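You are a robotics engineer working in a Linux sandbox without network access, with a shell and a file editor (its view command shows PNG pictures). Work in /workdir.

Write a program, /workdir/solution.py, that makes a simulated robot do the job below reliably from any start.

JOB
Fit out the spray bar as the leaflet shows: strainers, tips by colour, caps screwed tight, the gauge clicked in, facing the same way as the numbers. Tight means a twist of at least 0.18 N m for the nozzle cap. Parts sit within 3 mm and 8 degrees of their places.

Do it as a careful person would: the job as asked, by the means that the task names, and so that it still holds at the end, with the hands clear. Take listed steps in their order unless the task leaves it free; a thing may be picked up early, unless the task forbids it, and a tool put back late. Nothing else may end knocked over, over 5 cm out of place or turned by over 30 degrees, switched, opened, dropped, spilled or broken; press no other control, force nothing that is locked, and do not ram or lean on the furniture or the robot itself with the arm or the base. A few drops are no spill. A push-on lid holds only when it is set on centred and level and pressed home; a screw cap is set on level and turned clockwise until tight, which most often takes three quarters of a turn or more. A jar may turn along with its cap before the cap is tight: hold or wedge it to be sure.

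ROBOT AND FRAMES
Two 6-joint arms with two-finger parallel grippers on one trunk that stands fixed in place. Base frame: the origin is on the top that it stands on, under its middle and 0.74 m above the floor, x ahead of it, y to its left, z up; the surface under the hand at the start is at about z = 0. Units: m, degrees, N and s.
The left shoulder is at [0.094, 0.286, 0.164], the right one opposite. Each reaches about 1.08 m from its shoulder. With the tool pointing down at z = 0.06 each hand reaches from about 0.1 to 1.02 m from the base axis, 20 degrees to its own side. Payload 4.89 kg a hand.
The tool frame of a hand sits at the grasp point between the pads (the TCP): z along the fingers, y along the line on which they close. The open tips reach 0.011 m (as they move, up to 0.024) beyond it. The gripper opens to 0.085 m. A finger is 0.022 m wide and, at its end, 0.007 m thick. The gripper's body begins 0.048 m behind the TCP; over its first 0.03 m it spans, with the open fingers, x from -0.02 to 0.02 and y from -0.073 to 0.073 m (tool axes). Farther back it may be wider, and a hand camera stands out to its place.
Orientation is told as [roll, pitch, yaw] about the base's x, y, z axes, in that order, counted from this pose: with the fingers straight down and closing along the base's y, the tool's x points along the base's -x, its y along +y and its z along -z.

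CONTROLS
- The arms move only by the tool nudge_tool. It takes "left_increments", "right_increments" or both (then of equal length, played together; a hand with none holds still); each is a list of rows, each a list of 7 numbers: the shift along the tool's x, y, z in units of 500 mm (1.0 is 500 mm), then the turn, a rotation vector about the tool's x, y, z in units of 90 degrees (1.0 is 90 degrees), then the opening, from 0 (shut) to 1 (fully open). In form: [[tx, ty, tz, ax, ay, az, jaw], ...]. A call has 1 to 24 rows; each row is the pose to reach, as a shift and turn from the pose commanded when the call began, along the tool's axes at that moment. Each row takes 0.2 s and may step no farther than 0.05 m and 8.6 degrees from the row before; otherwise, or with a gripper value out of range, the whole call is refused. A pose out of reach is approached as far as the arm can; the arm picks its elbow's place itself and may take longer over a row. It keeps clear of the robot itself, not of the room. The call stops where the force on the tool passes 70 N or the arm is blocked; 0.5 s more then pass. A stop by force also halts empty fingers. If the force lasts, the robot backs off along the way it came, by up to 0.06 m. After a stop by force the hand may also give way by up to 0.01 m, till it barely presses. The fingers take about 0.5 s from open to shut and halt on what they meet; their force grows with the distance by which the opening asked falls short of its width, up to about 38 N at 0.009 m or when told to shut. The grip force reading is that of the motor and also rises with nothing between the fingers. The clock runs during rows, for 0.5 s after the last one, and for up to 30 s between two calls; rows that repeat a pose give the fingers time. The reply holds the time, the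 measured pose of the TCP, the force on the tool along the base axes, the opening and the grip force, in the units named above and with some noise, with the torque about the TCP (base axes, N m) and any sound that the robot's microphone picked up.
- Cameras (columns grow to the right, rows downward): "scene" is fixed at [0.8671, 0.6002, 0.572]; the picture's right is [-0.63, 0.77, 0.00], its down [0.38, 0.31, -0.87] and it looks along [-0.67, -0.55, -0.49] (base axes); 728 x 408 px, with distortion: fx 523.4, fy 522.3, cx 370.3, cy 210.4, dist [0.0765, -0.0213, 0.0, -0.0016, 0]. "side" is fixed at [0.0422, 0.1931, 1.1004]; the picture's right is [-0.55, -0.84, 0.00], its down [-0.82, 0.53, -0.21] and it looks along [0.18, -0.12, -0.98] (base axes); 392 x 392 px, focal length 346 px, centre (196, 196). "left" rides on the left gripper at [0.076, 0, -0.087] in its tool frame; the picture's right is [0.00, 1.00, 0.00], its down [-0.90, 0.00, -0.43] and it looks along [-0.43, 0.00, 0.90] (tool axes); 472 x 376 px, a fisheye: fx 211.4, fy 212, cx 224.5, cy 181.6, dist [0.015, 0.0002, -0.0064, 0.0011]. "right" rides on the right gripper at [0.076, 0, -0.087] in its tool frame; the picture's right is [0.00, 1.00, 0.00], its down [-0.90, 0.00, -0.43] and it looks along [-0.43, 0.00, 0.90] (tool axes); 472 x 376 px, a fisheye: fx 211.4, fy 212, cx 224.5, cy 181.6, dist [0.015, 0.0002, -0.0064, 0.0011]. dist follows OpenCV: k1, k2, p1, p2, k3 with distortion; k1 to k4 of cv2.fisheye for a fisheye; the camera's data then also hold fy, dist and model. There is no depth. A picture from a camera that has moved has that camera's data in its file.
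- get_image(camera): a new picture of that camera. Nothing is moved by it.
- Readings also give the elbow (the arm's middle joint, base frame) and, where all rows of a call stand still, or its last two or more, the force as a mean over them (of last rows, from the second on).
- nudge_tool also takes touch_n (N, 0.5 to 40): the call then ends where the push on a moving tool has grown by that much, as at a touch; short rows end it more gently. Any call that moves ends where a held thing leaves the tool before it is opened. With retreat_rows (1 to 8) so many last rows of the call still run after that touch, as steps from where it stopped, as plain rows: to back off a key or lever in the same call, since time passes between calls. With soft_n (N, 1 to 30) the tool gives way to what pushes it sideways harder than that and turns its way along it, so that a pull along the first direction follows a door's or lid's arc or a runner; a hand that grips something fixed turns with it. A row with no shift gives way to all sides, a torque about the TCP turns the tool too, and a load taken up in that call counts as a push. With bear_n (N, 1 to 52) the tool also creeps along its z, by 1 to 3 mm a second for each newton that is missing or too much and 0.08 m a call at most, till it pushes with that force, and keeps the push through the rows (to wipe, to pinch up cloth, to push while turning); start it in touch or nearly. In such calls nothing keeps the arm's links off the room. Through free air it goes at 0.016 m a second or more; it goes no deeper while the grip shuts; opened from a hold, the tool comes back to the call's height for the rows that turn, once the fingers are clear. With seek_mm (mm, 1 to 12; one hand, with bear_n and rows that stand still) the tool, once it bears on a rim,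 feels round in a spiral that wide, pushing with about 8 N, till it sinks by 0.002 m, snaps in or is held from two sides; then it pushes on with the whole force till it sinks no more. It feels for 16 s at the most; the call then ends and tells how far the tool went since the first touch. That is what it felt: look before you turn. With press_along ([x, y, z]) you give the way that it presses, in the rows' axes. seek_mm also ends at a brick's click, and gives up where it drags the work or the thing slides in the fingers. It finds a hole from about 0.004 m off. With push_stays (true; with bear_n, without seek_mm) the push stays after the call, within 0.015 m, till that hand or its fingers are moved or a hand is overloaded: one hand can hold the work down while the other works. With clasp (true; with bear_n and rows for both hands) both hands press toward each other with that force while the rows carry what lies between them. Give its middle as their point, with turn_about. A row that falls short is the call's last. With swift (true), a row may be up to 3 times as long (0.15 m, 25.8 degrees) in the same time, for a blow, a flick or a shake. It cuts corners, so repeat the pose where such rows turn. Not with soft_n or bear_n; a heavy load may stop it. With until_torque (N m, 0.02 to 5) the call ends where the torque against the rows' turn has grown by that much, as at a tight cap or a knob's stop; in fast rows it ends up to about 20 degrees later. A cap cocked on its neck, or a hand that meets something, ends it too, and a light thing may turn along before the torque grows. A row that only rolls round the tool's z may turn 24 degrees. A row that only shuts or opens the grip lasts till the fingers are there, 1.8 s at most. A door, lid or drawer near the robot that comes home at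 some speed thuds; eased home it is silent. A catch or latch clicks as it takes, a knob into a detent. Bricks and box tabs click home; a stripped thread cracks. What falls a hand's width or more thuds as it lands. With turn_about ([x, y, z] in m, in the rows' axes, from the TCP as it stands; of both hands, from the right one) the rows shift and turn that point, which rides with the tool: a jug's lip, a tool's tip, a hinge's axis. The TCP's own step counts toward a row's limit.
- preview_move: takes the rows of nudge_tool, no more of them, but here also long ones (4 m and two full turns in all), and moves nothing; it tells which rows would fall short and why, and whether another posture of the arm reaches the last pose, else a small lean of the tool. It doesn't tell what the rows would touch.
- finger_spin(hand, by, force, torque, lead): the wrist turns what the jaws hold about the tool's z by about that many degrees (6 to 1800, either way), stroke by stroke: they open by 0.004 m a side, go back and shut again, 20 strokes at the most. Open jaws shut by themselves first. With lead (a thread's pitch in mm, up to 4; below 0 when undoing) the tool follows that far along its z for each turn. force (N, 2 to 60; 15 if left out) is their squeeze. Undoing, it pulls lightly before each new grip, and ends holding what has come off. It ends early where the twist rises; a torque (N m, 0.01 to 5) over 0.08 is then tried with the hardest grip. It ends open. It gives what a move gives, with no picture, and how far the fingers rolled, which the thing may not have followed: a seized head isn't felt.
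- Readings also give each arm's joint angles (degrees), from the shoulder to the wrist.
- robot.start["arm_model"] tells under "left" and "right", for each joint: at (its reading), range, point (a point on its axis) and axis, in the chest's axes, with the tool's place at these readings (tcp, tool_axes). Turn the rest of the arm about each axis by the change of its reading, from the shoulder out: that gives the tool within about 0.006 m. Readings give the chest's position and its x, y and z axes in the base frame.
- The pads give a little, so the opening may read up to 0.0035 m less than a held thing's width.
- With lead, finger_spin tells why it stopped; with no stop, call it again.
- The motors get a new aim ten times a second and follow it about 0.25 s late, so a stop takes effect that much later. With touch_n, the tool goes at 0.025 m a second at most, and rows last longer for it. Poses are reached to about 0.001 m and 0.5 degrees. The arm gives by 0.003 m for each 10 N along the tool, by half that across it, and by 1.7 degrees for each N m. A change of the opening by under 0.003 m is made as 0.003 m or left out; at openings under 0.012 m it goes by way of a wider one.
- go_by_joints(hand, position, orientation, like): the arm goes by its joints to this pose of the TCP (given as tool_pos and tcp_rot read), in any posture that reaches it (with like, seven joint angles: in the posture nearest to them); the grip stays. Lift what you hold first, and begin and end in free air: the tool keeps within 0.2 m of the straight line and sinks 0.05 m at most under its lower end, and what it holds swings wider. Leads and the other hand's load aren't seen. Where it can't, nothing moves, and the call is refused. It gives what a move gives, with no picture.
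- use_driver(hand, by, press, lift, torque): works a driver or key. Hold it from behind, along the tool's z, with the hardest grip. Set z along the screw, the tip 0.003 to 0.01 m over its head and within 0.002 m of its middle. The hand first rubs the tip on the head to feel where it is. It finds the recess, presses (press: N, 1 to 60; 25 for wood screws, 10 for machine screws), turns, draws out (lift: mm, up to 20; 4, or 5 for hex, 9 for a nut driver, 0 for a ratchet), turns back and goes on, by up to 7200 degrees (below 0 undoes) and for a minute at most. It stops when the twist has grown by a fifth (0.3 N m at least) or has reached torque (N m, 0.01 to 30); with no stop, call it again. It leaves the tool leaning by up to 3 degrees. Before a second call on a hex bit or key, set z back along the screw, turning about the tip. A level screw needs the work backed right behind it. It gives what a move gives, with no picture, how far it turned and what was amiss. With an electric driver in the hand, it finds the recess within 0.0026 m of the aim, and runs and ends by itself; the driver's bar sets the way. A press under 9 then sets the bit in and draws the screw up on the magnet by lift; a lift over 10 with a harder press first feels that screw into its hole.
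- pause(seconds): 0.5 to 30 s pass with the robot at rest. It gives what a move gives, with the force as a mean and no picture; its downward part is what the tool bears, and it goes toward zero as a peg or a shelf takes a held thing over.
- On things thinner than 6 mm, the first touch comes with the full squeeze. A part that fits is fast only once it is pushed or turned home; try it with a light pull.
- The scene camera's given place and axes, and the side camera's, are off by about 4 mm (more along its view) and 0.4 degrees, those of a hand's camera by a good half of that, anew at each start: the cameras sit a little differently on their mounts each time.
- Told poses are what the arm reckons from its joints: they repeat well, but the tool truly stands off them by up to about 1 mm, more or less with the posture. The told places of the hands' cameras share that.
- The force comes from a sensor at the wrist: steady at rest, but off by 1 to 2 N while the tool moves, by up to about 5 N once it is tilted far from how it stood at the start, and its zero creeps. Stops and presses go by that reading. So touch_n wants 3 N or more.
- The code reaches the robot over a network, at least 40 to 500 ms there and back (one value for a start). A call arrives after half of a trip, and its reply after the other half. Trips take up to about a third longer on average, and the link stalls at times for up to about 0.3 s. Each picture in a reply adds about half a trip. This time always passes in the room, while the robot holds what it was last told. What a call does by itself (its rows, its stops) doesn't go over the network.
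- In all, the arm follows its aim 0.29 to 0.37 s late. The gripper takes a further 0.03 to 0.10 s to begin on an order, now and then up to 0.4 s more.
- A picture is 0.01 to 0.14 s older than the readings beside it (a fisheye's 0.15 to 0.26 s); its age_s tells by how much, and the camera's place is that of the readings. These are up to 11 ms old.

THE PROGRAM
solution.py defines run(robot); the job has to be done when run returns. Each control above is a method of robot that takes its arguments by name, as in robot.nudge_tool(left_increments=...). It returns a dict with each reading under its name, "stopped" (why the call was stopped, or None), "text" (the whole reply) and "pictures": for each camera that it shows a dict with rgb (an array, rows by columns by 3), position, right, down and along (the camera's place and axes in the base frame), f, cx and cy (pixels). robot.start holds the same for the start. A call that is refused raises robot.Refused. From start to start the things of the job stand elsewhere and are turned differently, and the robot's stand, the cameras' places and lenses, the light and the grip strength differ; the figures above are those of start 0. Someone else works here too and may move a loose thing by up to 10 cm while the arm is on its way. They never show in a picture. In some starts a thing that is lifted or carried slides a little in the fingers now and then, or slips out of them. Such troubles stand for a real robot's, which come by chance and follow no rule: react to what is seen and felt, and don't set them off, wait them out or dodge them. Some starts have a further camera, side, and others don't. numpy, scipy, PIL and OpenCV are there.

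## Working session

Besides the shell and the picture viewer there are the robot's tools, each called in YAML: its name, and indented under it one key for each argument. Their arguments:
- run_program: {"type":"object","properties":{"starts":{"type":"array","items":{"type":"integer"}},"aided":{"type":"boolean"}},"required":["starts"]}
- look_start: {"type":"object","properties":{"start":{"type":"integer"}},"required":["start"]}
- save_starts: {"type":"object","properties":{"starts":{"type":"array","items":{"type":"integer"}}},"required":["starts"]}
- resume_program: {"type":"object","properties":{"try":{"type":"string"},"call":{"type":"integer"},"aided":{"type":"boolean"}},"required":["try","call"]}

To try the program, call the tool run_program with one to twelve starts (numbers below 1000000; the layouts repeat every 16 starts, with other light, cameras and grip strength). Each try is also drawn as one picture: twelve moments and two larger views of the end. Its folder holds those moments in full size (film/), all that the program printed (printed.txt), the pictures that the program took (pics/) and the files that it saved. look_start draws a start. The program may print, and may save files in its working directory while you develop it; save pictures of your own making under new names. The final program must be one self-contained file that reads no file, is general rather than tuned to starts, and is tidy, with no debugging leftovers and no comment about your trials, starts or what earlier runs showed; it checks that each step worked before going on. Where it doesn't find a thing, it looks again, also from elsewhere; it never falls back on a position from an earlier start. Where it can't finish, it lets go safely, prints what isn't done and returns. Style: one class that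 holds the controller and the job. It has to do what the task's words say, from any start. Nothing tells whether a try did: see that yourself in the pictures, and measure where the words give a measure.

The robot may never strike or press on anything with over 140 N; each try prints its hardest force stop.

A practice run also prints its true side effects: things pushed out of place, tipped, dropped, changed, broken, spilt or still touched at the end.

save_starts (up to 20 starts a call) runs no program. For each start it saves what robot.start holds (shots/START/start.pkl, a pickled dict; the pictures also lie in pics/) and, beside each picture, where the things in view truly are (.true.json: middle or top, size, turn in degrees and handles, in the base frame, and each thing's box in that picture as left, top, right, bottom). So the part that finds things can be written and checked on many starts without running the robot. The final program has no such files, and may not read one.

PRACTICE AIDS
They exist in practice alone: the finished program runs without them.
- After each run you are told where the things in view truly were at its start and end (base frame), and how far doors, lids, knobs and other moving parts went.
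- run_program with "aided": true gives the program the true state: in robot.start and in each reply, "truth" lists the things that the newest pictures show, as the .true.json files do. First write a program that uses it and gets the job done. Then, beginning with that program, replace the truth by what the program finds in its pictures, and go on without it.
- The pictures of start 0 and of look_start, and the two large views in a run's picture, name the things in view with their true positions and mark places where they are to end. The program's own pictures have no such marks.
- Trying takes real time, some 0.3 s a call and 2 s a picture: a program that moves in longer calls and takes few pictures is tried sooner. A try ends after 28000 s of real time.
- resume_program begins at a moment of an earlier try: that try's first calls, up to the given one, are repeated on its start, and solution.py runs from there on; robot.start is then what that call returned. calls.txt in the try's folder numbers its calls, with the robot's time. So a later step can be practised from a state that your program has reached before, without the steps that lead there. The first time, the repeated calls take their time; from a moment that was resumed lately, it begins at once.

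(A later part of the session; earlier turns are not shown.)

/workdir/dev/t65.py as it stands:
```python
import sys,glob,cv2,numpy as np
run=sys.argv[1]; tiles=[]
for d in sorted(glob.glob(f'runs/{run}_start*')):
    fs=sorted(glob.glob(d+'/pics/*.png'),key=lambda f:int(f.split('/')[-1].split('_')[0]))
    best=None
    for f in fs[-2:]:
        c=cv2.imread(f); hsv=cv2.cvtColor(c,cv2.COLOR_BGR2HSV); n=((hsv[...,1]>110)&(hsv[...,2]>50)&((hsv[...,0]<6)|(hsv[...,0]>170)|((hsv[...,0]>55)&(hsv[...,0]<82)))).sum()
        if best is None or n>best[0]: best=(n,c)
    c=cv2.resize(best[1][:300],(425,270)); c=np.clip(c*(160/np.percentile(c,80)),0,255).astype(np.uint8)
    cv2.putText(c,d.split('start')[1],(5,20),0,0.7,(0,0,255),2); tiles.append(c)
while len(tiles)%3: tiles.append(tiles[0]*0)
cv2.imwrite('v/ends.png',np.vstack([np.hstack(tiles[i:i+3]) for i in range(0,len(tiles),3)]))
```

run_program:
  starts: [145,147,148,150,151,152,153,154,155,157,159,162]

```text
start 145: the program ran to its end; ended at 1614 s after 508 calls; force stops 0; side effects: none; picture: runs/034_start145/film.png
truly, at the start (base frame, m): nozzle strainer middle [0.27, 0.512, 0.012], turned 139.0 degrees; spray tip middle [0.423, 0.351, 0.012], turned -45.0 degrees; nozzle strainer middle [0.106, 0.229, 0.012], turned -84.0 degrees; spray tip middle [0.349, 0.537, 0.012], turned 14.0 degrees; nozzle strainer middle [0.255, 0.321, 0.017], turned -90.0 degrees; spray tip middle [0.345, 0.273, 0.018], turned -90.0 degrees; nozzle strainer middle [0.191, 0.201, 0.012], turned -171.0 degrees; spray tip middle [0.398, 0.276, 0.012], turned 114.0 degrees; nozzle cap middle [0.216, -0.163, 0.018], turned 6.0 degrees; nozzle cap middle [0.191, -0.369, 0.01], turned -118.0 degrees;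 nozzle cap middle [0.282, -0.177, 0.018], turned -95.0 degrees; nozzle cap middle [0.259, -0.372, 0.01], turned 94.0 degrees; pressure gauge middle [0.488, -0.341, 0.011], turned 169.0 degrees; leaflet middle [0.539, 0.056, 0.133], turned -89.0 degrees; black tip block middle [0.345, 0.345, 0.006], turned -90.0 degrees; blue gauge block middle [0.425, -0.27, 0.011], turned -90.0 degrees
truly, at the end (base frame, m): spray tip middle [0.299, 0.135, 0.084], turned -49.0 degrees; spray tip middle [0.3, 0.07, 0.084], turned 179.0 degrees; spray tip middle [0.301, 0.005, 0.084], turned 115.0 degrees; spray tip middle [0.299, -0.06, 0.084], turned -40.0 degrees; nozzle cap middle [0.3, 0.135, 0.074], turned -57.0 degrees; nozzle cap middle [0.3, 0.005, 0.074], turned -93.0 degrees; nozzle cap middle [0.3, -0.06, 0.074], turned -39.0 degrees; nozzle cap middle [0.3, 0.07, 0.074], turned 74.0 degrees; pressure gauge middle [0.3, -0.122, 0.095], turned -90.0 degrees; black tip block middle [0.345, 0.345, 0.006], turned -90.0 degrees; blue gauge block middle [0.425, -0.27, 0.011], turned -90.0 degrees; white strainer block middle [0.254, 0.34, 0.007], turned -90.0 degrees
Trying again: the strainer slipped out of the fingers.
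Trying again: the fingers missed the strainer.
Trying again: the fingers met something on their way to the strainer.
Trying again: the fingers met something on their way to the strainer.
Trying again: the fingers met something on their way to the strainer.
Trying again: the fingers met something on their way to the strainer.
Trying again: the gauge doesn't go in.

start 147: the program ran to its end; ended at 1040 s after 325 calls; force stops 0; side effects: none; picture: runs/034_start147/film.png
truly, at the start (base frame, m): nozzle strainer middle [0.18, 0.359, 0.012], turned -4.0 degrees; spray tip middle [0.439, 0.236, 0.018], turned -91.0 degrees; nozzle strainer middle [0.276, 0.296, 0.017], turned -94.0 degrees; spray tip middle [0.475, 0.333, 0.011], turned 67.0 degrees; nozzle strainer middle [0.272, 0.248, 0.017], turned -94.0 degrees; spray tip middle [0.357, 0.178, 0.012], turned 11.0 degrees; nozzle strainer middle [0.113, 0.147, 0.012], turned 3.0 degrees; spray tip middle [0.356, 0.247, 0.012], turned 23.0 degrees; nozzle cap middle [0.262, -0.199, 0.01], turned 21.0 degrees; nozzle cap middle [0.05, -0.26, 0.01], turned 106.0 degrees; nozzle cap middle [0.326, -0.345, 0.018], turned 85.0 degrees; nozzle cap middle [0.189, -0.461, 0.01], turned 129.0 degrees; pressure gauge middle [0.433, -0.374, 0.035], turned 92.0 degrees; leaflet middle [0.596, -0.026, 0.133], turned -86.0 degrees; blue gauge block middle [0.425, -0.32, 0.011], turned -90.0 degrees; black tip block middle [0.439, 0.26, 0.006], turned -91.0 degrees
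truly, at the end (base frame, m): nozzle strainer middle [0.3, -0.045, 0.066], turned -46.0 degrees; spray tip middle [0.3, 0.085, 0.084], turned 14.0 degrees; spray tip middle [0.3, 0.02, 0.084], turned -63.0 degrees; spray tip middle [0.3, -0.045, 0.084], turned 130.0 degrees; nozzle strainer middle [0.3, -0.11, 0.066], turned 76.0 degrees; spray tip middle [0.3, -0.11, 0.084], turned 83.0 degrees; nozzle cap middle [0.3, -0.11, 0.074], turned 75.0 degrees; nozzle cap middle [0.3, -0.045, 0.074], turned -20.0 degrees; nozzle cap middle [0.3, 0.085, 0.074], turned 169.0 degrees; nozzle cap middle [0.3, 0.02, 0.074], turned -32.0 degrees; pressure gauge middle [0.3, -0.172, 0.095], turned -90.0 degrees; blue gauge block middle [0.425, -0.32, 0.011], turned -90.0 degrees; white kitting board middle [0.295, -0.32, 0.006], turned -90.0 degrees; black tip block middle [0.439, 0.26, 0.006], turned -91.0 degrees; white strainer block middle [0.274, 0.272, 0.007], turned -94.0 degrees

start 148: the program ran to its end; ended at 1051 s after 348 calls; force stops 0; side effects: none; picture: runs/034_start148/film.png
truly, at the start (base frame, m): nozzle strainer middle [0.189, 0.394, 0.017], turned -68.0 degrees; spray tip middle [0.343, 0.198, 0.018], turned -51.0 degrees; nozzle strainer middle [0.207, 0.349, 0.017], turned -68.0 degrees; spray tip middle [0.324, 0.436, 0.012], turned 93.0 degrees; nozzle strainer middle [0.175, 0.293, 0.008], turned 143.0 degrees; spray tip middle [0.386, 0.076, 0.012], turned 179.0 degrees; nozzle strainer middle [0.18, 0.187, 0.012], turned -159.0 degrees; spray tip middle [0.508, 0.259, 0.012], turned 99.0 degrees; nozzle cap middle [0.233, -0.094, 0.01], turned 150.0 degrees; nozzle cap middle [0.283, -0.345, 0.018], turned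 16.0 degrees; nozzle cap middle [0.247, -0.206, 0.01], turned -91.0 degrees; nozzle cap middle [0.344, -0.368, 0.018], turned 26.0 degrees; pressure gauge middle [0.474, -0.406, 0.011], turned 117.0 degrees; leaflet middle [0.593, -0.108, 0.133], turned -89.0 degrees; black tip block middle [0.339, 0.27, 0.006], turned -87.0 degrees; blue gauge block middle [0.425, -0.32, 0.011], turned -90.0 degrees
truly, at the end (base frame, m): nozzle strainer middle [0.3, -0.045, 0.066], turned -83.0 degrees; spray tip middle [0.3, 0.085, 0.084], turned -126.0 degrees; nozzle strainer middle [0.3, 0.085, 0.066], turned -82.0 degrees; spray tip middle [0.3, 0.02, 0.084], turned -88.0 degrees; nozzle strainer middle [0.3, -0.11, 0.066], turned 134.0 degrees; spray tip middle [0.3, -0.044, 0.084], turned -1.0 degrees; nozzle strainer middle [0.3, 0.02, 0.066], turned 92.0 degrees; spray tip middle [0.301, -0.11, 0.084], turned -82.0 degrees; nozzle cap middle [0.3, -0.045, 0.074], turned -64.0 degrees; nozzle cap middle [0.3, 0.02, 0.074], turned -50.0 degrees; nozzle cap middle [0.3, -0.11, 0.074], turned -36.0 degrees; nozzle cap middle [0.3, 0.085, 0.074], turned 166.0 degrees; pressure gauge middle [0.3, -0.172, 0.095], turned -90.0 degrees; blue gauge block middle [0.425, -0.32, 0.011], turned -90.0 degrees; white kitting board middle [0.297, -0.345, 0.006], turned -102.0 degrees; black tip block middle [0.339, 0.27, 0.006], turned -87.0 degrees

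start 150: the program ran to its end; ended at 1082 s after 344 calls; force stops 0; side effects: none; picture: runs/034_start150/film.png
truly, at the start (base frame, m): nozzle strainer middle [0.211, 0.419, 0.012], turned -94.0 degrees; spray tip middle [0.345, 0.271, 0.018], turned -90.0 degrees; nozzle strainer middle [0.154, 0.332, 0.012], turned -170.0 degrees; spray tip middle [0.497, 0.351, 0.012], turned -175.0 degrees; nozzle strainer middle [0.255, 0.271, 0.017], turned -90.0 degrees; spray tip middle [0.345, 0.223, 0.018], turned -90.0 degrees; nozzle strainer middle [0.032, 0.135, 0.012], turned -19.0 degrees; spray tip middle [0.399, 0.296, 0.012], turned -25.0 degrees; nozzle cap middle [0.129, -0.23, 0.018], turned -27.0 degrees; nozzle cap middle [0.183, -0.382, 0.01], turned -63.0 degrees; nozzle cap middle [0.242, -0.217, 0.018], turned 121.0 degrees; nozzle cap middle [0.362, -0.407, 0.01], turned 86.0 degrees; pressure gauge middle [0.335, -0.318, 0.011], turned 144.0 degrees; leaflet middle [0.569, -0.082, 0.133], turned -90.0 degrees; blue gauge block middle [0.395, -0.252, 0.011], turned -70.0 degrees; black tip block middle [0.345, 0.295, 0.006], turned -90.0 degrees
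truly, at the end (base frame, m): spray tip middle [0.3, 0.085, 0.084], turned 148.0 degrees; spray tip middle [0.3, 0.021, 0.084], turned -10.0 degrees; spray tip middle [0.301, -0.045, 0.084], turned -45.0 degrees; spray tip middle [0.3, -0.111, 0.084], turned 4.0 degrees; nozzle cap middle [0.3, 0.085, 0.074], turned -167.0 degrees; nozzle cap middle [0.3, -0.045, 0.074], turned -4.0 degrees; nozzle cap middle [0.3, -0.11, 0.074], turned -179.0 degrees; nozzle cap middle [0.3, 0.02, 0.074], turned -169.0 degrees; pressure gauge middle [0.3, -0.172, 0.095], turned -91.0 degrees; black tip block middle [0.345, 0.295, 0.006], turned -90.0 degrees; blue gauge block middle [0.395, -0.252, 0.011], turned -70.0 degrees; white strainer block middle [0.255, 0.295, 0.007], turned -90.0 degrees

start 151: the program ran to its end; ended at 1244 s after 410 calls; force stops 0; side effects: none; picture: runs/034_start151/film.png
truly, at the start (base frame, m): nozzle strainer middle [0.182, 0.319, 0.012], turned -113.0 degrees; spray tip middle [0.168, 0.044, 0.012], turned 176.0 degrees; nozzle strainer middle [0.14, 0.109, 0.012], turned 156.0 degrees; spray tip middle [0.243, 0.331, 0.012], turned 119.0 degrees; nozzle strainer middle [0.154, 0.198, 0.012], turned -85.0 degrees; spray tip middle [0.32, 0.106, 0.009], turned -91.0 degrees; nozzle strainer middle [0.129, 0.021, 0.012], turned -5.0 degrees; spray tip middle [0.417, 0.207, 0.009], turned 88.0 degrees; nozzle cap middle [0.075, -0.263, 0.01], turned -57.0 degrees; nozzle cap middle [0.273, -0.439, 0.018], turned -75.0 degrees; nozzle cap middle [0.336, -0.413, 0.018], turned -65.0 degrees; nozzle cap middle [0.362, -0.548, 0.01], turned 155.0 degrees; pressure gauge middle [0.539, -0.324, 0.011], turned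 -90.0 degrees; blue gauge block middle [0.425, -0.42, 0.011], turned -90.0 degrees; leaflet middle [0.582, -0.063, 0.133], turned -83.0 degrees; white kitting board middle [0.301, -0.406, 0.006], turned -86.0 degrees
truly, at the end (base frame, m): nozzle strainer middle [0.3, -0.015, 0.066], turned 173.0 degrees; spray tip middle [0.3, -0.015, 0.084], turned -109.0 degrees; nozzle strainer middle [0.3, -0.145, 0.066], turned 34.0 degrees; spray tip middle [0.299, -0.08, 0.084], turned 119.0 degrees; nozzle strainer middle [0.3, -0.21, 0.066], turned -36.0 degrees; spray tip middle [0.3, -0.145, 0.084], turned -64.0 degrees; spray tip middle [0.301, -0.21, 0.084], turned -26.0 degrees; nozzle cap middle [0.3, -0.21, 0.074], turned -91.0 degrees; nozzle cap middle [0.3, -0.015, 0.074], turned -102.0 degrees; nozzle cap middle [0.3, -0.08, 0.074], turned -4.0 degrees; nozzle cap middle [0.3, -0.145, 0.074], turned -117.0 degrees; pressure gauge middle [0.3, -0.272, 0.095], turned -90.0 degrees; blue gauge block middle [0.425, -0.42, 0.011], turned -90.0 degrees; white kitting board middle [0.301, -0.406, 0.006], turned -86.0 degrees
Trying again: the fingers missed the strainer.
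Trying again: the red tip slipped out of the fingers.

start 152: the program ran to its end; ended at 1121 s after 333 calls; force stops 0; side effects: none; picture: runs/034_start152/film.png
truly, at the start (base frame, m): nozzle strainer middle [0.23, 0.435, 0.012], turned 106.0 degrees; spray tip middle [0.424, 0.256, 0.012], turned 7.0 degrees; nozzle strainer middle [0.195, 0.229, 0.012], turned -72.0 degrees; spray tip middle [0.521, 0.311, 0.012], turned -25.0 degrees; nozzle strainer middle [0.255, 0.271, 0.017], turned -90.0 degrees; spray tip middle [0.409, 0.084, 0.012], turned -44.0 degrees; nozzle strainer middle [0.118, 0.073, 0.012], turned 54.0 degrees; spray tip middle [0.414, 0.332, 0.012], turned -66.0 degrees; nozzle cap middle [0.098, -0.229, 0.01], turned -54.0 degrees; nozzle cap middle [0.317, -0.46, 0.01], turned -135.0 degrees; nozzle cap middle [0.305, -0.274, 0.018], turned -41.0 degrees; nozzle cap middle [0.326, -0.351, 0.018], turned -57.0 degrees; pressure gauge middle [0.409, -0.181, 0.011], turned 99.0 degrees; leaflet middle [0.578, 0.011, 0.133], turned -87.0 degrees; black tip block middle [0.345, 0.295, 0.006], turned -90.0 degrees; blue gauge block middle [0.425, -0.32, 0.011], turned -90.0 degrees
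truly, at the end (base frame, m): nozzle strainer middle [0.3, -0.11, 0.066], turned 82.0 degrees; spray tip middle [0.3, -0.11, 0.084], turned 81.0 degrees; nozzle strainer middle [0.3, -0.045, 0.066], turned 153.0 degrees; spray tip middle [0.3, 0.02, 0.084], turned -54.0 degrees; nozzle strainer middle [0.3, 0.085, 0.066], turned 164.0 degrees; spray tip middle [0.3, -0.045, 0.084], turned -44.0 degrees; nozzle strainer middle [0.3, 0.02, 0.066], turned -3.0 degrees; spray tip middle [0.3, 0.085, 0.084], turned -21.0 degrees; nozzle cap middle [0.3, -0.11, 0.074], turned -72.0 degrees; nozzle cap middle [0.3, -0.045, 0.074], turned -74.0 degrees; nozzle cap middle [0.3, 0.085, 0.074], turned 32.0 degrees; nozzle cap middle [0.3, 0.02, 0.074], turned -149.0 degrees; pressure gauge middle [0.3, -0.172, 0.095], turned -90.0 degrees; blue gauge block middle [0.425, -0.32, 0.011], turned -90.0 degrees; black tip block middle [0.345, 0.295, 0.006], turned -90.0 degrees; white kitting board middle [0.295, -0.32, 0.006], turned -90.0 degrees

start 153: the program ran to its end; ended at 1298 s after 452 calls; force stops 0; side effects: none; picture: runs/034_start153/film.png
truly, at the start (base frame, m): nozzle strainer middle [0.35, 0.4, 0.012], turned -155.0 degrees; spray tip middle [0.308, 0.202, 0.018], turned -96.0 degrees; nozzle strainer middle [0.054, 0.295, 0.012], turned 42.0 degrees; spray tip middle [0.349, 0.47, 0.012], turned -100.0 degrees; nozzle strainer middle [0.064, 0.227, 0.012], turned 104.0 degrees; spray tip middle [0.303, 0.154, 0.018], turned -96.0 degrees; nozzle strainer middle [0.223, 0.176, 0.012], turned -21.0 degrees; spray tip middle [0.288, 0.45, 0.012], turned 163.0 degrees; nozzle cap middle [0.01, -0.224, 0.01], turned 122.0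 degrees; nozzle cap middle [0.301, -0.482, 0.01], turned 26.0 degrees; nozzle cap middle [0.276, -0.289, 0.018], turned -68.0 degrees; nozzle cap middle [0.367, -0.398, 0.01], turned -115.0 degrees; pressure gauge middle [0.327, -0.211, 0.011], turned 29.0 degrees; leaflet middle [0.522, 0.065, 0.133], turned -79.0 degrees; black tip block middle [0.311, 0.226, 0.006], turned -96.0 degrees; blue gauge block middle [0.375, -0.32, 0.011], turned -90.0 degrees
truly, at the end (base frame, m): nozzle strainer middle [0.25, -0.11, 0.066], turned -119.0 degrees; spray tip middle [0.25, 0.085, 0.084], turned -127.0 degrees; spray tip middle [0.25, 0.02, 0.084], turned 58.0 degrees; spray tip middle [0.25, -0.045, 0.084], turned -97.0 degrees; nozzle strainer middle [0.25, 0.085, 0.066], turned 22.0 degrees; spray tip middle [0.25, -0.11, 0.084], turned -50.0 degrees; nozzle cap middle [0.25, -0.11, 0.074], turned 93.0 degrees; nozzle cap middle [0.25, 0.02, 0.074], turned 168.0 degrees; nozzle cap middle [0.25, 0.085, 0.074], turned 42.0 degrees; nozzle cap middle [0.25, -0.045, 0.074], turned 27.0 degrees; pressure gauge middle [0.25, -0.171, 0.095], turned -92.0 degrees; blue gauge block middle [0.375, -0.319, 0.011], turned -90.0 degrees; white kitting board middle [0.245, -0.32, 0.006], turned -90.0 degrees
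Trying again: the strainer slipped out of the fingers.
Trying again: the fingers met something on their way to the gauge.
Trying again: the gauge doesn't go in.
Trying again: the gauge doesn't go in.

start 154: the program ran to its end; ended at 985 s after 326 calls; force stops 0; side effects: none; picture: runs/034_start154/film.png
truly, at the start (base frame, m): nozzle strainer middle [0.237, 0.4, 0.012], turned 81.0 degrees; spray tip middle [0.44, 0.253, 0.012], turned -30.0 degrees; nozzle strainer middle [0.259, 0.306, 0.012], turned -111.0 degrees; spray tip middle [0.294, 0.397, 0.012], turned 79.0 degrees; nozzle strainer middle [0.144, 0.204, 0.017], turned -83.0 degrees; spray tip middle [0.392, 0.133, 0.012], turned 82.0 degrees; nozzle strainer middle [0.239, 0.163, 0.012], turned -84.0 degrees; spray tip middle [0.41, 0.315, 0.012], turned -130.0 degrees; nozzle cap middle [0.102, -0.195, 0.01], turned -18.0 degrees; nozzle cap middle [0.166, -0.344, 0.01], turned -54.0 degrees; nozzle cap middle [0.328, -0.262, 0.01], turned 85.0 degrees; nozzle cap middle [0.334, -0.381, 0.018], turned -58.0 degrees; pressure gauge middle [0.406, -0.193, 0.011], turned 42.0 degrees; leaflet middle [0.612, 0.039, 0.133], turned -92.0 degrees; blue gauge block middle [0.425, -0.32, 0.011], turned -90.0 degrees; white kitting board middle [0.303, -0.349, 0.006], turned -91.0 degrees
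truly, at the end (base frame, m): nozzle strainer middle [0.3, -0.045, 0.066], turned 5.0 degrees; spray tip middle [0.3, -0.11, 0.084], turned 165.0 degrees; nozzle strainer middle [0.3, -0.11, 0.066], turned -78.0 degrees; spray tip middle [0.3, 0.021, 0.084], turned -87.0 degrees; nozzle strainer middle [0.3, 0.085, 0.066], turned -15.0 degrees; spray tip middle [0.3, -0.045, 0.084], turned -99.0 degrees; nozzle strainer middle [0.3, 0.02, 0.066], turned 142.0 degrees; spray tip middle [0.3, 0.085, 0.084], turned -70.0 degrees; nozzle cap middle [0.3, -0.045, 0.074], turned -137.0 degrees; nozzle cap middle [0.3, 0.02, 0.074], turned -112.0 degrees; nozzle cap middle [0.3, -0.11, 0.074], turned 48.0 degrees; nozzle cap middle [0.3, 0.085, 0.074], turned 156.0 degrees; pressure gauge middle [0.301, -0.172, 0.095], turned -91.0 degrees; blue gauge block middle [0.425, -0.32, 0.011], turned -90.0 degrees; white kitting board middle [0.303, -0.349, 0.006], turned -91.0 degrees; black tip block middle [0.345, 0.295, 0.006], turned -90.0 degrees

start 155: the program ran to its end; ended at 1117 s after 376 calls; force stops 0; side effects: none; picture: runs/034_start155/film.png
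truly, at the start (base frame, m): nozzle strainer middle [0.405, 0.411, 0.012], turned -143.0 degrees; spray tip middle [0.41, 0.232, 0.009], turned 91.0 degrees; nozzle strainer middle [0.167, 0.153, 0.017], turned -97.0 degrees; spray tip middle [0.442, 0.333, 0.012], turned 145.0 degrees; nozzle strainer middle [0.215, 0.111, 0.008], turned 100.0 degrees; spray tip middle [0.371, 0.111, 0.012], turned 136.0 degrees; nozzle strainer middle [0.252, 0.17, 0.012], turned -61.0 degrees; spray tip middle [0.492, 0.267, 0.012], turned -34.0 degrees; nozzle cap middle [0.22, -0.332, 0.018], turned 8.0 degrees; nozzle cap middle [0.332, -0.501, 0.01], turned -129.0 degrees; nozzle cap middle [0.403, -0.268, 0.01], turned 50.0 degrees; nozzle cap middle [0.269, -0.384, 0.018], turned -71.0 degrees; pressure gauge middle [0.548, -0.31, 0.011], turned -39.0 degrees; leaflet middle [0.532, -0.006, 0.133], turned -88.0 degrees; blue gauge block middle [0.425, -0.37, 0.011], turned -90.0 degrees; black tip block middle [0.36, 0.267, 0.006], turned -93.0 degrees
truly, at the end (base frame, m): nozzle strainer middle [0.3, -0.03, 0.066], turned 53.0 degrees; spray tip middle [0.3, -0.16, 0.084], turned -39.0 degrees; spray tip middle [0.3, -0.03, 0.084], turned 1.0 degrees; nozzle strainer middle [0.3, -0.16, 0.066], turned 69.0 degrees; spray tip middle [0.3, -0.095, 0.084], turned -74.0 degrees; nozzle strainer middle [0.3, -0.095, 0.066], turned 180.0 degrees; spray tip middle [0.3, 0.035, 0.084], turned -109.0 degrees; nozzle cap middle [0.3, -0.03, 0.074], turned -42.0 degrees; nozzle cap middle [0.3, -0.095, 0.074], turned -33.0 degrees; nozzle cap middle [0.3, -0.16, 0.074], turned 60.0 degrees; nozzle cap middle [0.3, 0.035, 0.074], turned -75.0 degrees; pressure gauge middle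 [0.3, -0.222, 0.095], turned -91.0 degrees; blue gauge block middle [0.425, -0.37, 0.011], turned -90.0 degrees; white kitting board middle [0.246, -0.346, 0.006], turned -104.0 degrees; black tip block middle [0.36, 0.267, 0.006], turned -93.0 degrees

start 157: the program ran to its end; ended at 1017 s after 339 calls; force stops 0; side effects: none; picture: runs/034_start157/film.png
truly, at the start (base frame, m): nozzle strainer middle [0.195, 0.328, 0.012], turned 172.0 degrees; spray tip middle [0.338, 0.161, 0.012], turned 15.0 degrees; nozzle strainer middle [0.288, 0.328, 0.012], turned 111.0 degrees; spray tip middle [0.425, 0.361, 0.012], turned 31.0 degrees; nozzle strainer middle [0.074, 0.115, 0.012], turned -156.0 degrees; spray tip middle [0.382, 0.054, 0.012], turned -75.0 degrees; nozzle strainer middle [0.381, 0.118, 0.012], turned -20.0 degrees; spray tip middle [0.306, 0.276, 0.012], turned -79.0 degrees; nozzle cap middle [0.146, -0.156, 0.01], turned -86.0 degrees; nozzle cap middle [0.215, -0.386, 0.018], turned -78.0 degrees; nozzle cap middle [0.413, -0.229, 0.01], turned 109.0 degrees; nozzle cap middle [0.277, -0.384, 0.018], turned -56.0 degrees; pressure gauge middle [0.576, -0.239, 0.011], turned -23.0 degrees; leaflet middle [0.537, 0.07, 0.133], turned -82.0 degrees; blue gauge block middle [0.425, -0.32, 0.011], turned -90.0 degrees; black tip block middle [0.345, 0.295, 0.006], turned -90.0 degrees
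truly, at the end (base frame, m): spray tip middle [0.3, -0.11, 0.084], turned 14.0 degrees; nozzle strainer middle [0.3, 0.085, 0.066], turned 179.0 degrees; spray tip middle [0.3, 0.02, 0.084], turned 143.0 degrees; spray tip middle [0.3, -0.045, 0.084], turned -106.0 degrees; nozzle strainer middle [0.3, 0.02, 0.066], turned 55.0 degrees; spray tip middle [0.3, 0.086, 0.084], turned -154.0 degrees; nozzle cap middle [0.3, -0.045, 0.074], turned -35.0 degrees; nozzle cap middle [0.3, 0.02, 0.074], turned 112.0 degrees; nozzle cap middle [0.3, -0.11, 0.074], turned 145.0 degrees; nozzle cap middle [0.3, 0.085, 0.074], turned -153.0 degrees; pressure gauge middle [0.301, -0.172, 0.095], turned -91.0 degrees; blue gauge block middle [0.425, -0.32, 0.011], turned -90.0 degrees; black tip block middle [0.345, 0.295, 0.006], turned -90.0 degrees; white kitting board middle [0.246, -0.354, 0.006], turned -89.0 degrees; white strainer block middle [0.255, 0.295, 0.007], turned -90.0 degrees

start 159: the program ran to its end; ended at 1074 s after 324 calls; force stops 0; side effects: none; picture: runs/034_start159/film.png
truly, at the start (base frame, m): nozzle strainer middle [0.201, 0.405, 0.012], turned 150.0 degrees; spray tip middle [0.394, 0.265, 0.012], turned 176.0 degrees; nozzle strainer middle [0.167, 0.308, 0.012], turned -73.0 degrees; spray tip middle [0.421, 0.386, 0.012], turned -103.0 degrees; nozzle strainer middle [0.184, 0.259, 0.012], turned 64.0 degrees; spray tip middle [0.333, 0.121, 0.012], turned -28.0 degrees; nozzle strainer middle [0.195, 0.079, 0.012], turned 39.0 degrees; spray tip middle [0.403, 0.335, 0.012], turned -110.0 degrees; nozzle cap middle [0.14, -0.199, 0.01], turned -153.0 degrees; nozzle cap middle [0.049, -0.189, 0.01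], turned -11.0 degrees; nozzle cap middle [0.374, -0.093, 0.01], turned 50.0 degrees; nozzle cap middle [0.326, -0.351, 0.018], turned -57.0 degrees; pressure gauge middle [0.438, -0.277, 0.011], turned 32.0 degrees; leaflet middle [0.569, 0.044, 0.133], turned -106.0 degrees; black tip block middle [0.345, 0.295, 0.006], turned -90.0 degrees; white strainer block middle [0.255, 0.295, 0.007], turned -90.0 degrees
truly, at the end (base frame, m): nozzle strainer middle [0.3, 0.085, 0.066], turned 44.0 degrees; spray tip middle [0.3, -0.11, 0.084], turned -79.0 degrees; nozzle strainer middle [0.3, -0.11, 0.066], turned -90.0 degrees; spray tip middle [0.301, 0.02, 0.084], turned -27.0 degrees; nozzle strainer middle [0.3, -0.045, 0.066], turned 105.0 degrees; spray tip middle [0.301, -0.045, 0.084], turned 136.0 degrees; nozzle strainer middle [0.3, 0.02, 0.066], turned -78.0 degrees; spray tip middle [0.3, 0.085, 0.084], turned -95.0 degrees; nozzle cap middle [0.3, 0.02, 0.074], turned 73.0 degrees; nozzle cap middle [0.3, -0.11, 0.074], turned -32.0 degrees; nozzle cap middle [0.3, -0.045, 0.074], turned -135.0 degrees; nozzle cap middle [0.3, 0.085, 0.074], turned -49.0 degrees; pressure gauge middle [0.3, -0.172, 0.095], turned -90.0 degrees; blue gauge block middle [0.449, -0.353, 0.011], turned -81.0 degrees; black tip block middle [0.345, 0.295, 0.006], turned -90.0 degrees; white kitting board middle [0.295, -0.32, 0.006], turned -90.0 degrees

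start 162: the program ran to its end; ended at 1340 s after 427 calls; force stops 0; side effects: none; picture: runs/034_start162/film.png
truly, at the start (base frame, m): nozzle strainer middle [0.097, 0.239, 0.017], turned -56.0 degrees; spray tip middle [0.381, 0.15, 0.012], turned -75.0 degrees; nozzle strainer middle [0.123, 0.199, 0.017], turned -56.0 degrees; spray tip middle [0.227, 0.328, 0.012], turned -75.0 degrees; nozzle strainer middle [0.15, 0.159, 0.017], turned -56.0 degrees; spray tip middle [0.275, 0.095, 0.012], turned -76.0 degrees; nozzle strainer middle [0.2, 0.066, 0.008], turned -168.0 degrees; spray tip middle [0.356, 0.266, 0.012], turned 128.0 degrees; nozzle cap middle [0.363, -0.261, 0.01], turned -19.0 degrees; nozzle cap middle [0.171, -0.37, 0.018], turned 167.0 degrees; nozzle cap middle [0.239, -0.348, 0.018], turned -72.0 degrees; nozzle cap middle [0.478, -0.417, 0.01], turned 72.0 degrees; pressure gauge middle [0.434, -0.273, 0.011], turned 16.0 degrees; leaflet middle [0.596, -0.154, 0.133], turned -91.0 degrees; blue gauge block middle [0.375, -0.37, 0.011], turned -90.0 degrees; black tip block middle [0.295, 0.245, 0.006], turned -90.0 degrees
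truly, at the end (base frame, m): spray tip middle [0.25, 0.035, 0.084], turned -136.0 degrees; spray tip middle [0.25, -0.031, 0.084], turned 15.0 degrees; nozzle strainer middle [0.251, 0.035, 0.066], turned -26.0 degrees; spray tip middle [0.25, -0.095, 0.084], turned -77.0 degrees; nozzle strainer middle [0.25, -0.16, 0.066], turned 121.0 degrees; spray tip middle [0.25, -0.16, 0.084], turned 157.0 degrees; nozzle cap middle [0.25, -0.03, 0.074], turned 25.0 degrees; nozzle cap middle [0.25, -0.095, 0.074], turned -114.0 degrees; nozzle cap middle [0.25, 0.035, 0.074], turned -64.0 degrees; nozzle cap middle [0.25, -0.16, 0.074], turned 39.0 degrees; pressure gauge middle [0.25, -0.222, 0.095], turned -90.0 degrees; blue gauge block middle [0.375, -0.37, 0.011], turned -90.0 degrees; white kitting board middle [0.206, -0.383, 0.006], turned -94.0 degrees; black tip block middle [0.295, 0.245, 0.006], turned -90.0 degrees
Trying again: the gauge slipped out of the fingers.
Trying again: the gauge doesn't go in.
```

```bash
cd /workdir && python3 dev/t65.py 034; cp solution.py /tmp/sol_before.py; cat dev/build.sh; md5sum solution.py; ls runs | tail -15
```

```text
#!/bin/sh
cd /workdir; cat src/?_*.py > solution.py; [ "$1" = final ] || { sed -i "s/ print(f/ self.report(f/" solution.py; cat dev/log.py >> solution.py; }; python3 -m py_compile solution.py && wc -l solution.py
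34120104d75bb828596539adcaece28a  solution.py
031_start121
032_start135
033_start135
034_start145
034_start147
034_start148
034_start150
034_start151
034_start152
034_start153
034_start154
034_start155
034_start157
034_start159
034_start162
```

View /workdir/v/ends.png

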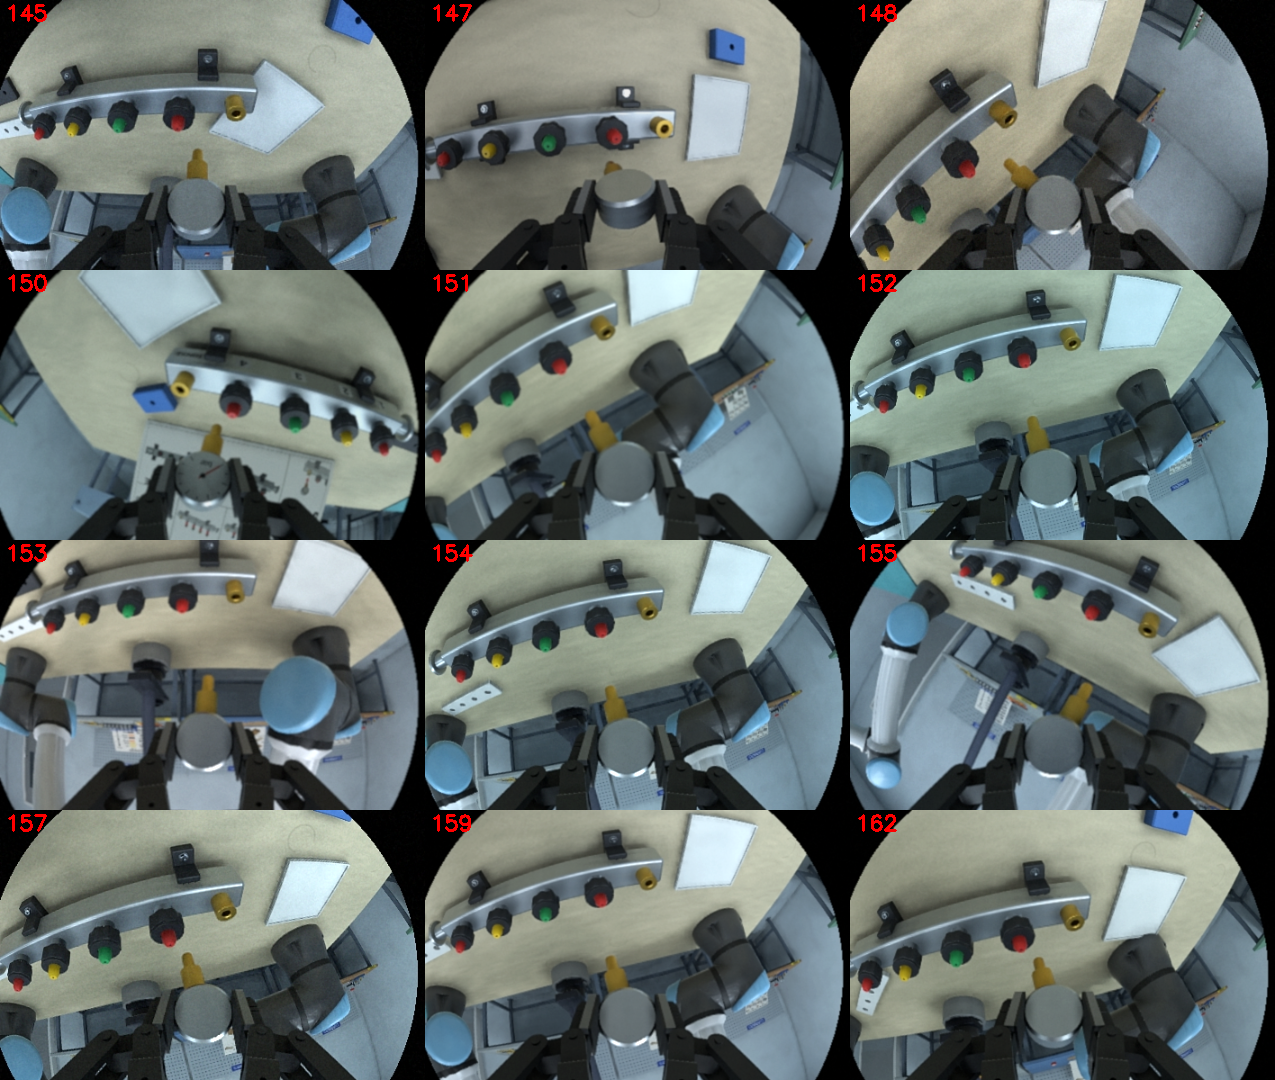

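```bash
cd /workdir && ls runs/034_start145 runs/034_start148; ls runs/034_start145/pics | grep png | wc -l; cat runs/034_start145/printed.txt; echo ---; cat runs/034_start148/printed.txt; ls runs/034_start145/pics | grep png | head -150 | tr '\n' ' '; cat src/?_*.py | md5sum; ls runs/034_start148/film
```

```text
runs/034_start145:
calls.txt
film
film.png
pics
printed.txt
solution.py

runs/034_start148:
calls.txt
film
film.png
pics
printed.txt
solution.py
124
Trying again: the strainer slipped out of the fingers.
Trying again: the fingers missed the strainer.
Trying again: the fingers met something on their way to the strainer.
Trying again: the fingers met something on their way to the strainer.
Trying again: the fingers met something on their way to the strainer.
Trying again: the fingers met something on their way to the strainer.
Trying again: the gauge doesn't go in.
---
000_left.png 000_right.png 000_scene.png 000_side.png 007_right.png 009_right.png 013_left.png 016_left.png 022_right.png 024_right.png 035_right.png 038_right.png 042_left.png 044_left.png 047_left.png 049_left.png 057_left.png 059_left.png 069_left.png 072_left.png 074_left.png 077_left.png 084_left.png 087_left.png 095_left.png 097_left.png 100_left.png 102_left.png 112_left.png 114_left.png 116_left.png 118_left.png 125_left.png 128_left.png 136_left.png 138_left.png 140_left.png 142_left.png 145_left.png 147_left.png 154_left.png 156_left.png 163_left.png 166_left.png 168_left.png 170_left.png 177_left.png 179_left.png 186_right.png 188_right.png 190_right.png 192_right.png 195_right.png 198_left.png 200_left.png 202_left.png 204_left.png 206_left.png 209_left.png 211_left.png 223_left.png 225_left.png 230_right.png 232_right.png 238_right.png 240_right.png 248_right.png 250_right.png 254_left.png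 257_left.png 263_left.png 265_left.png 273_left.png 275_left.png 277_left.png 279_left.png 286_left.png 289_left.png 296_left.png 298_left.png 301_left.png 303_left.png 311_left.png 313_left.png 320_left.png 322_left.png 326_left.png 328_left.png 335_left.png 337_left.png 345_left.png 347_left.png 352_right.png 354_right.png 363_right.png 365_right.png 373_right.png 376_right.png 385_right.png 388_right.png 394_right.png 396_right.png 404_right.png 406_right.png 416_right.png 418_right.png 425_right.png 427_right.png 435_right.png 437_right.png 446_right.png 448_right.png 455_right.png 457_right.png 465_right.png 467_right.png 477_right.png 479_right.png 488_right.png 490_right.png 544_right.png 546_right.png 555_right.png 557_right.png 34120104d75bb828596539adcaece28a  -
00_0s.png
01_54s.png
02_89s.png
03_113s.png
04_160s.png
05_233s.png
06_326s.png
07_449s.png
08_646s.png
09_763s.png
10_913s.png
11_1051s.png
```

```bash
cd /workdir && python3 - <<'E'
import cv2, numpy as np, glob, os
fs=[f for f in sorted(glob.glob('runs/034_start145/pics/*.png')) if 160<=int(os.path.basename(f)[:3])<=305]
fs=fs[::2][:20]
ims=[]
for f in fs:
    im=cv2.imread(f); im=cv2.resize(im,(378,300)); cv2.putText(im,os.path.basename(f),(3,16),0,0.55,(0,0,255),2); ims.append(im)
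while len(ims)%4: ims.append(np.zeros_like(ims[0]))
cv2.imwrite('v/s145.png',np.vstack([np.hstack(ims[i:i+4]) for i in range(0,len(ims),4)]))
E
```

```text
(no output)
```

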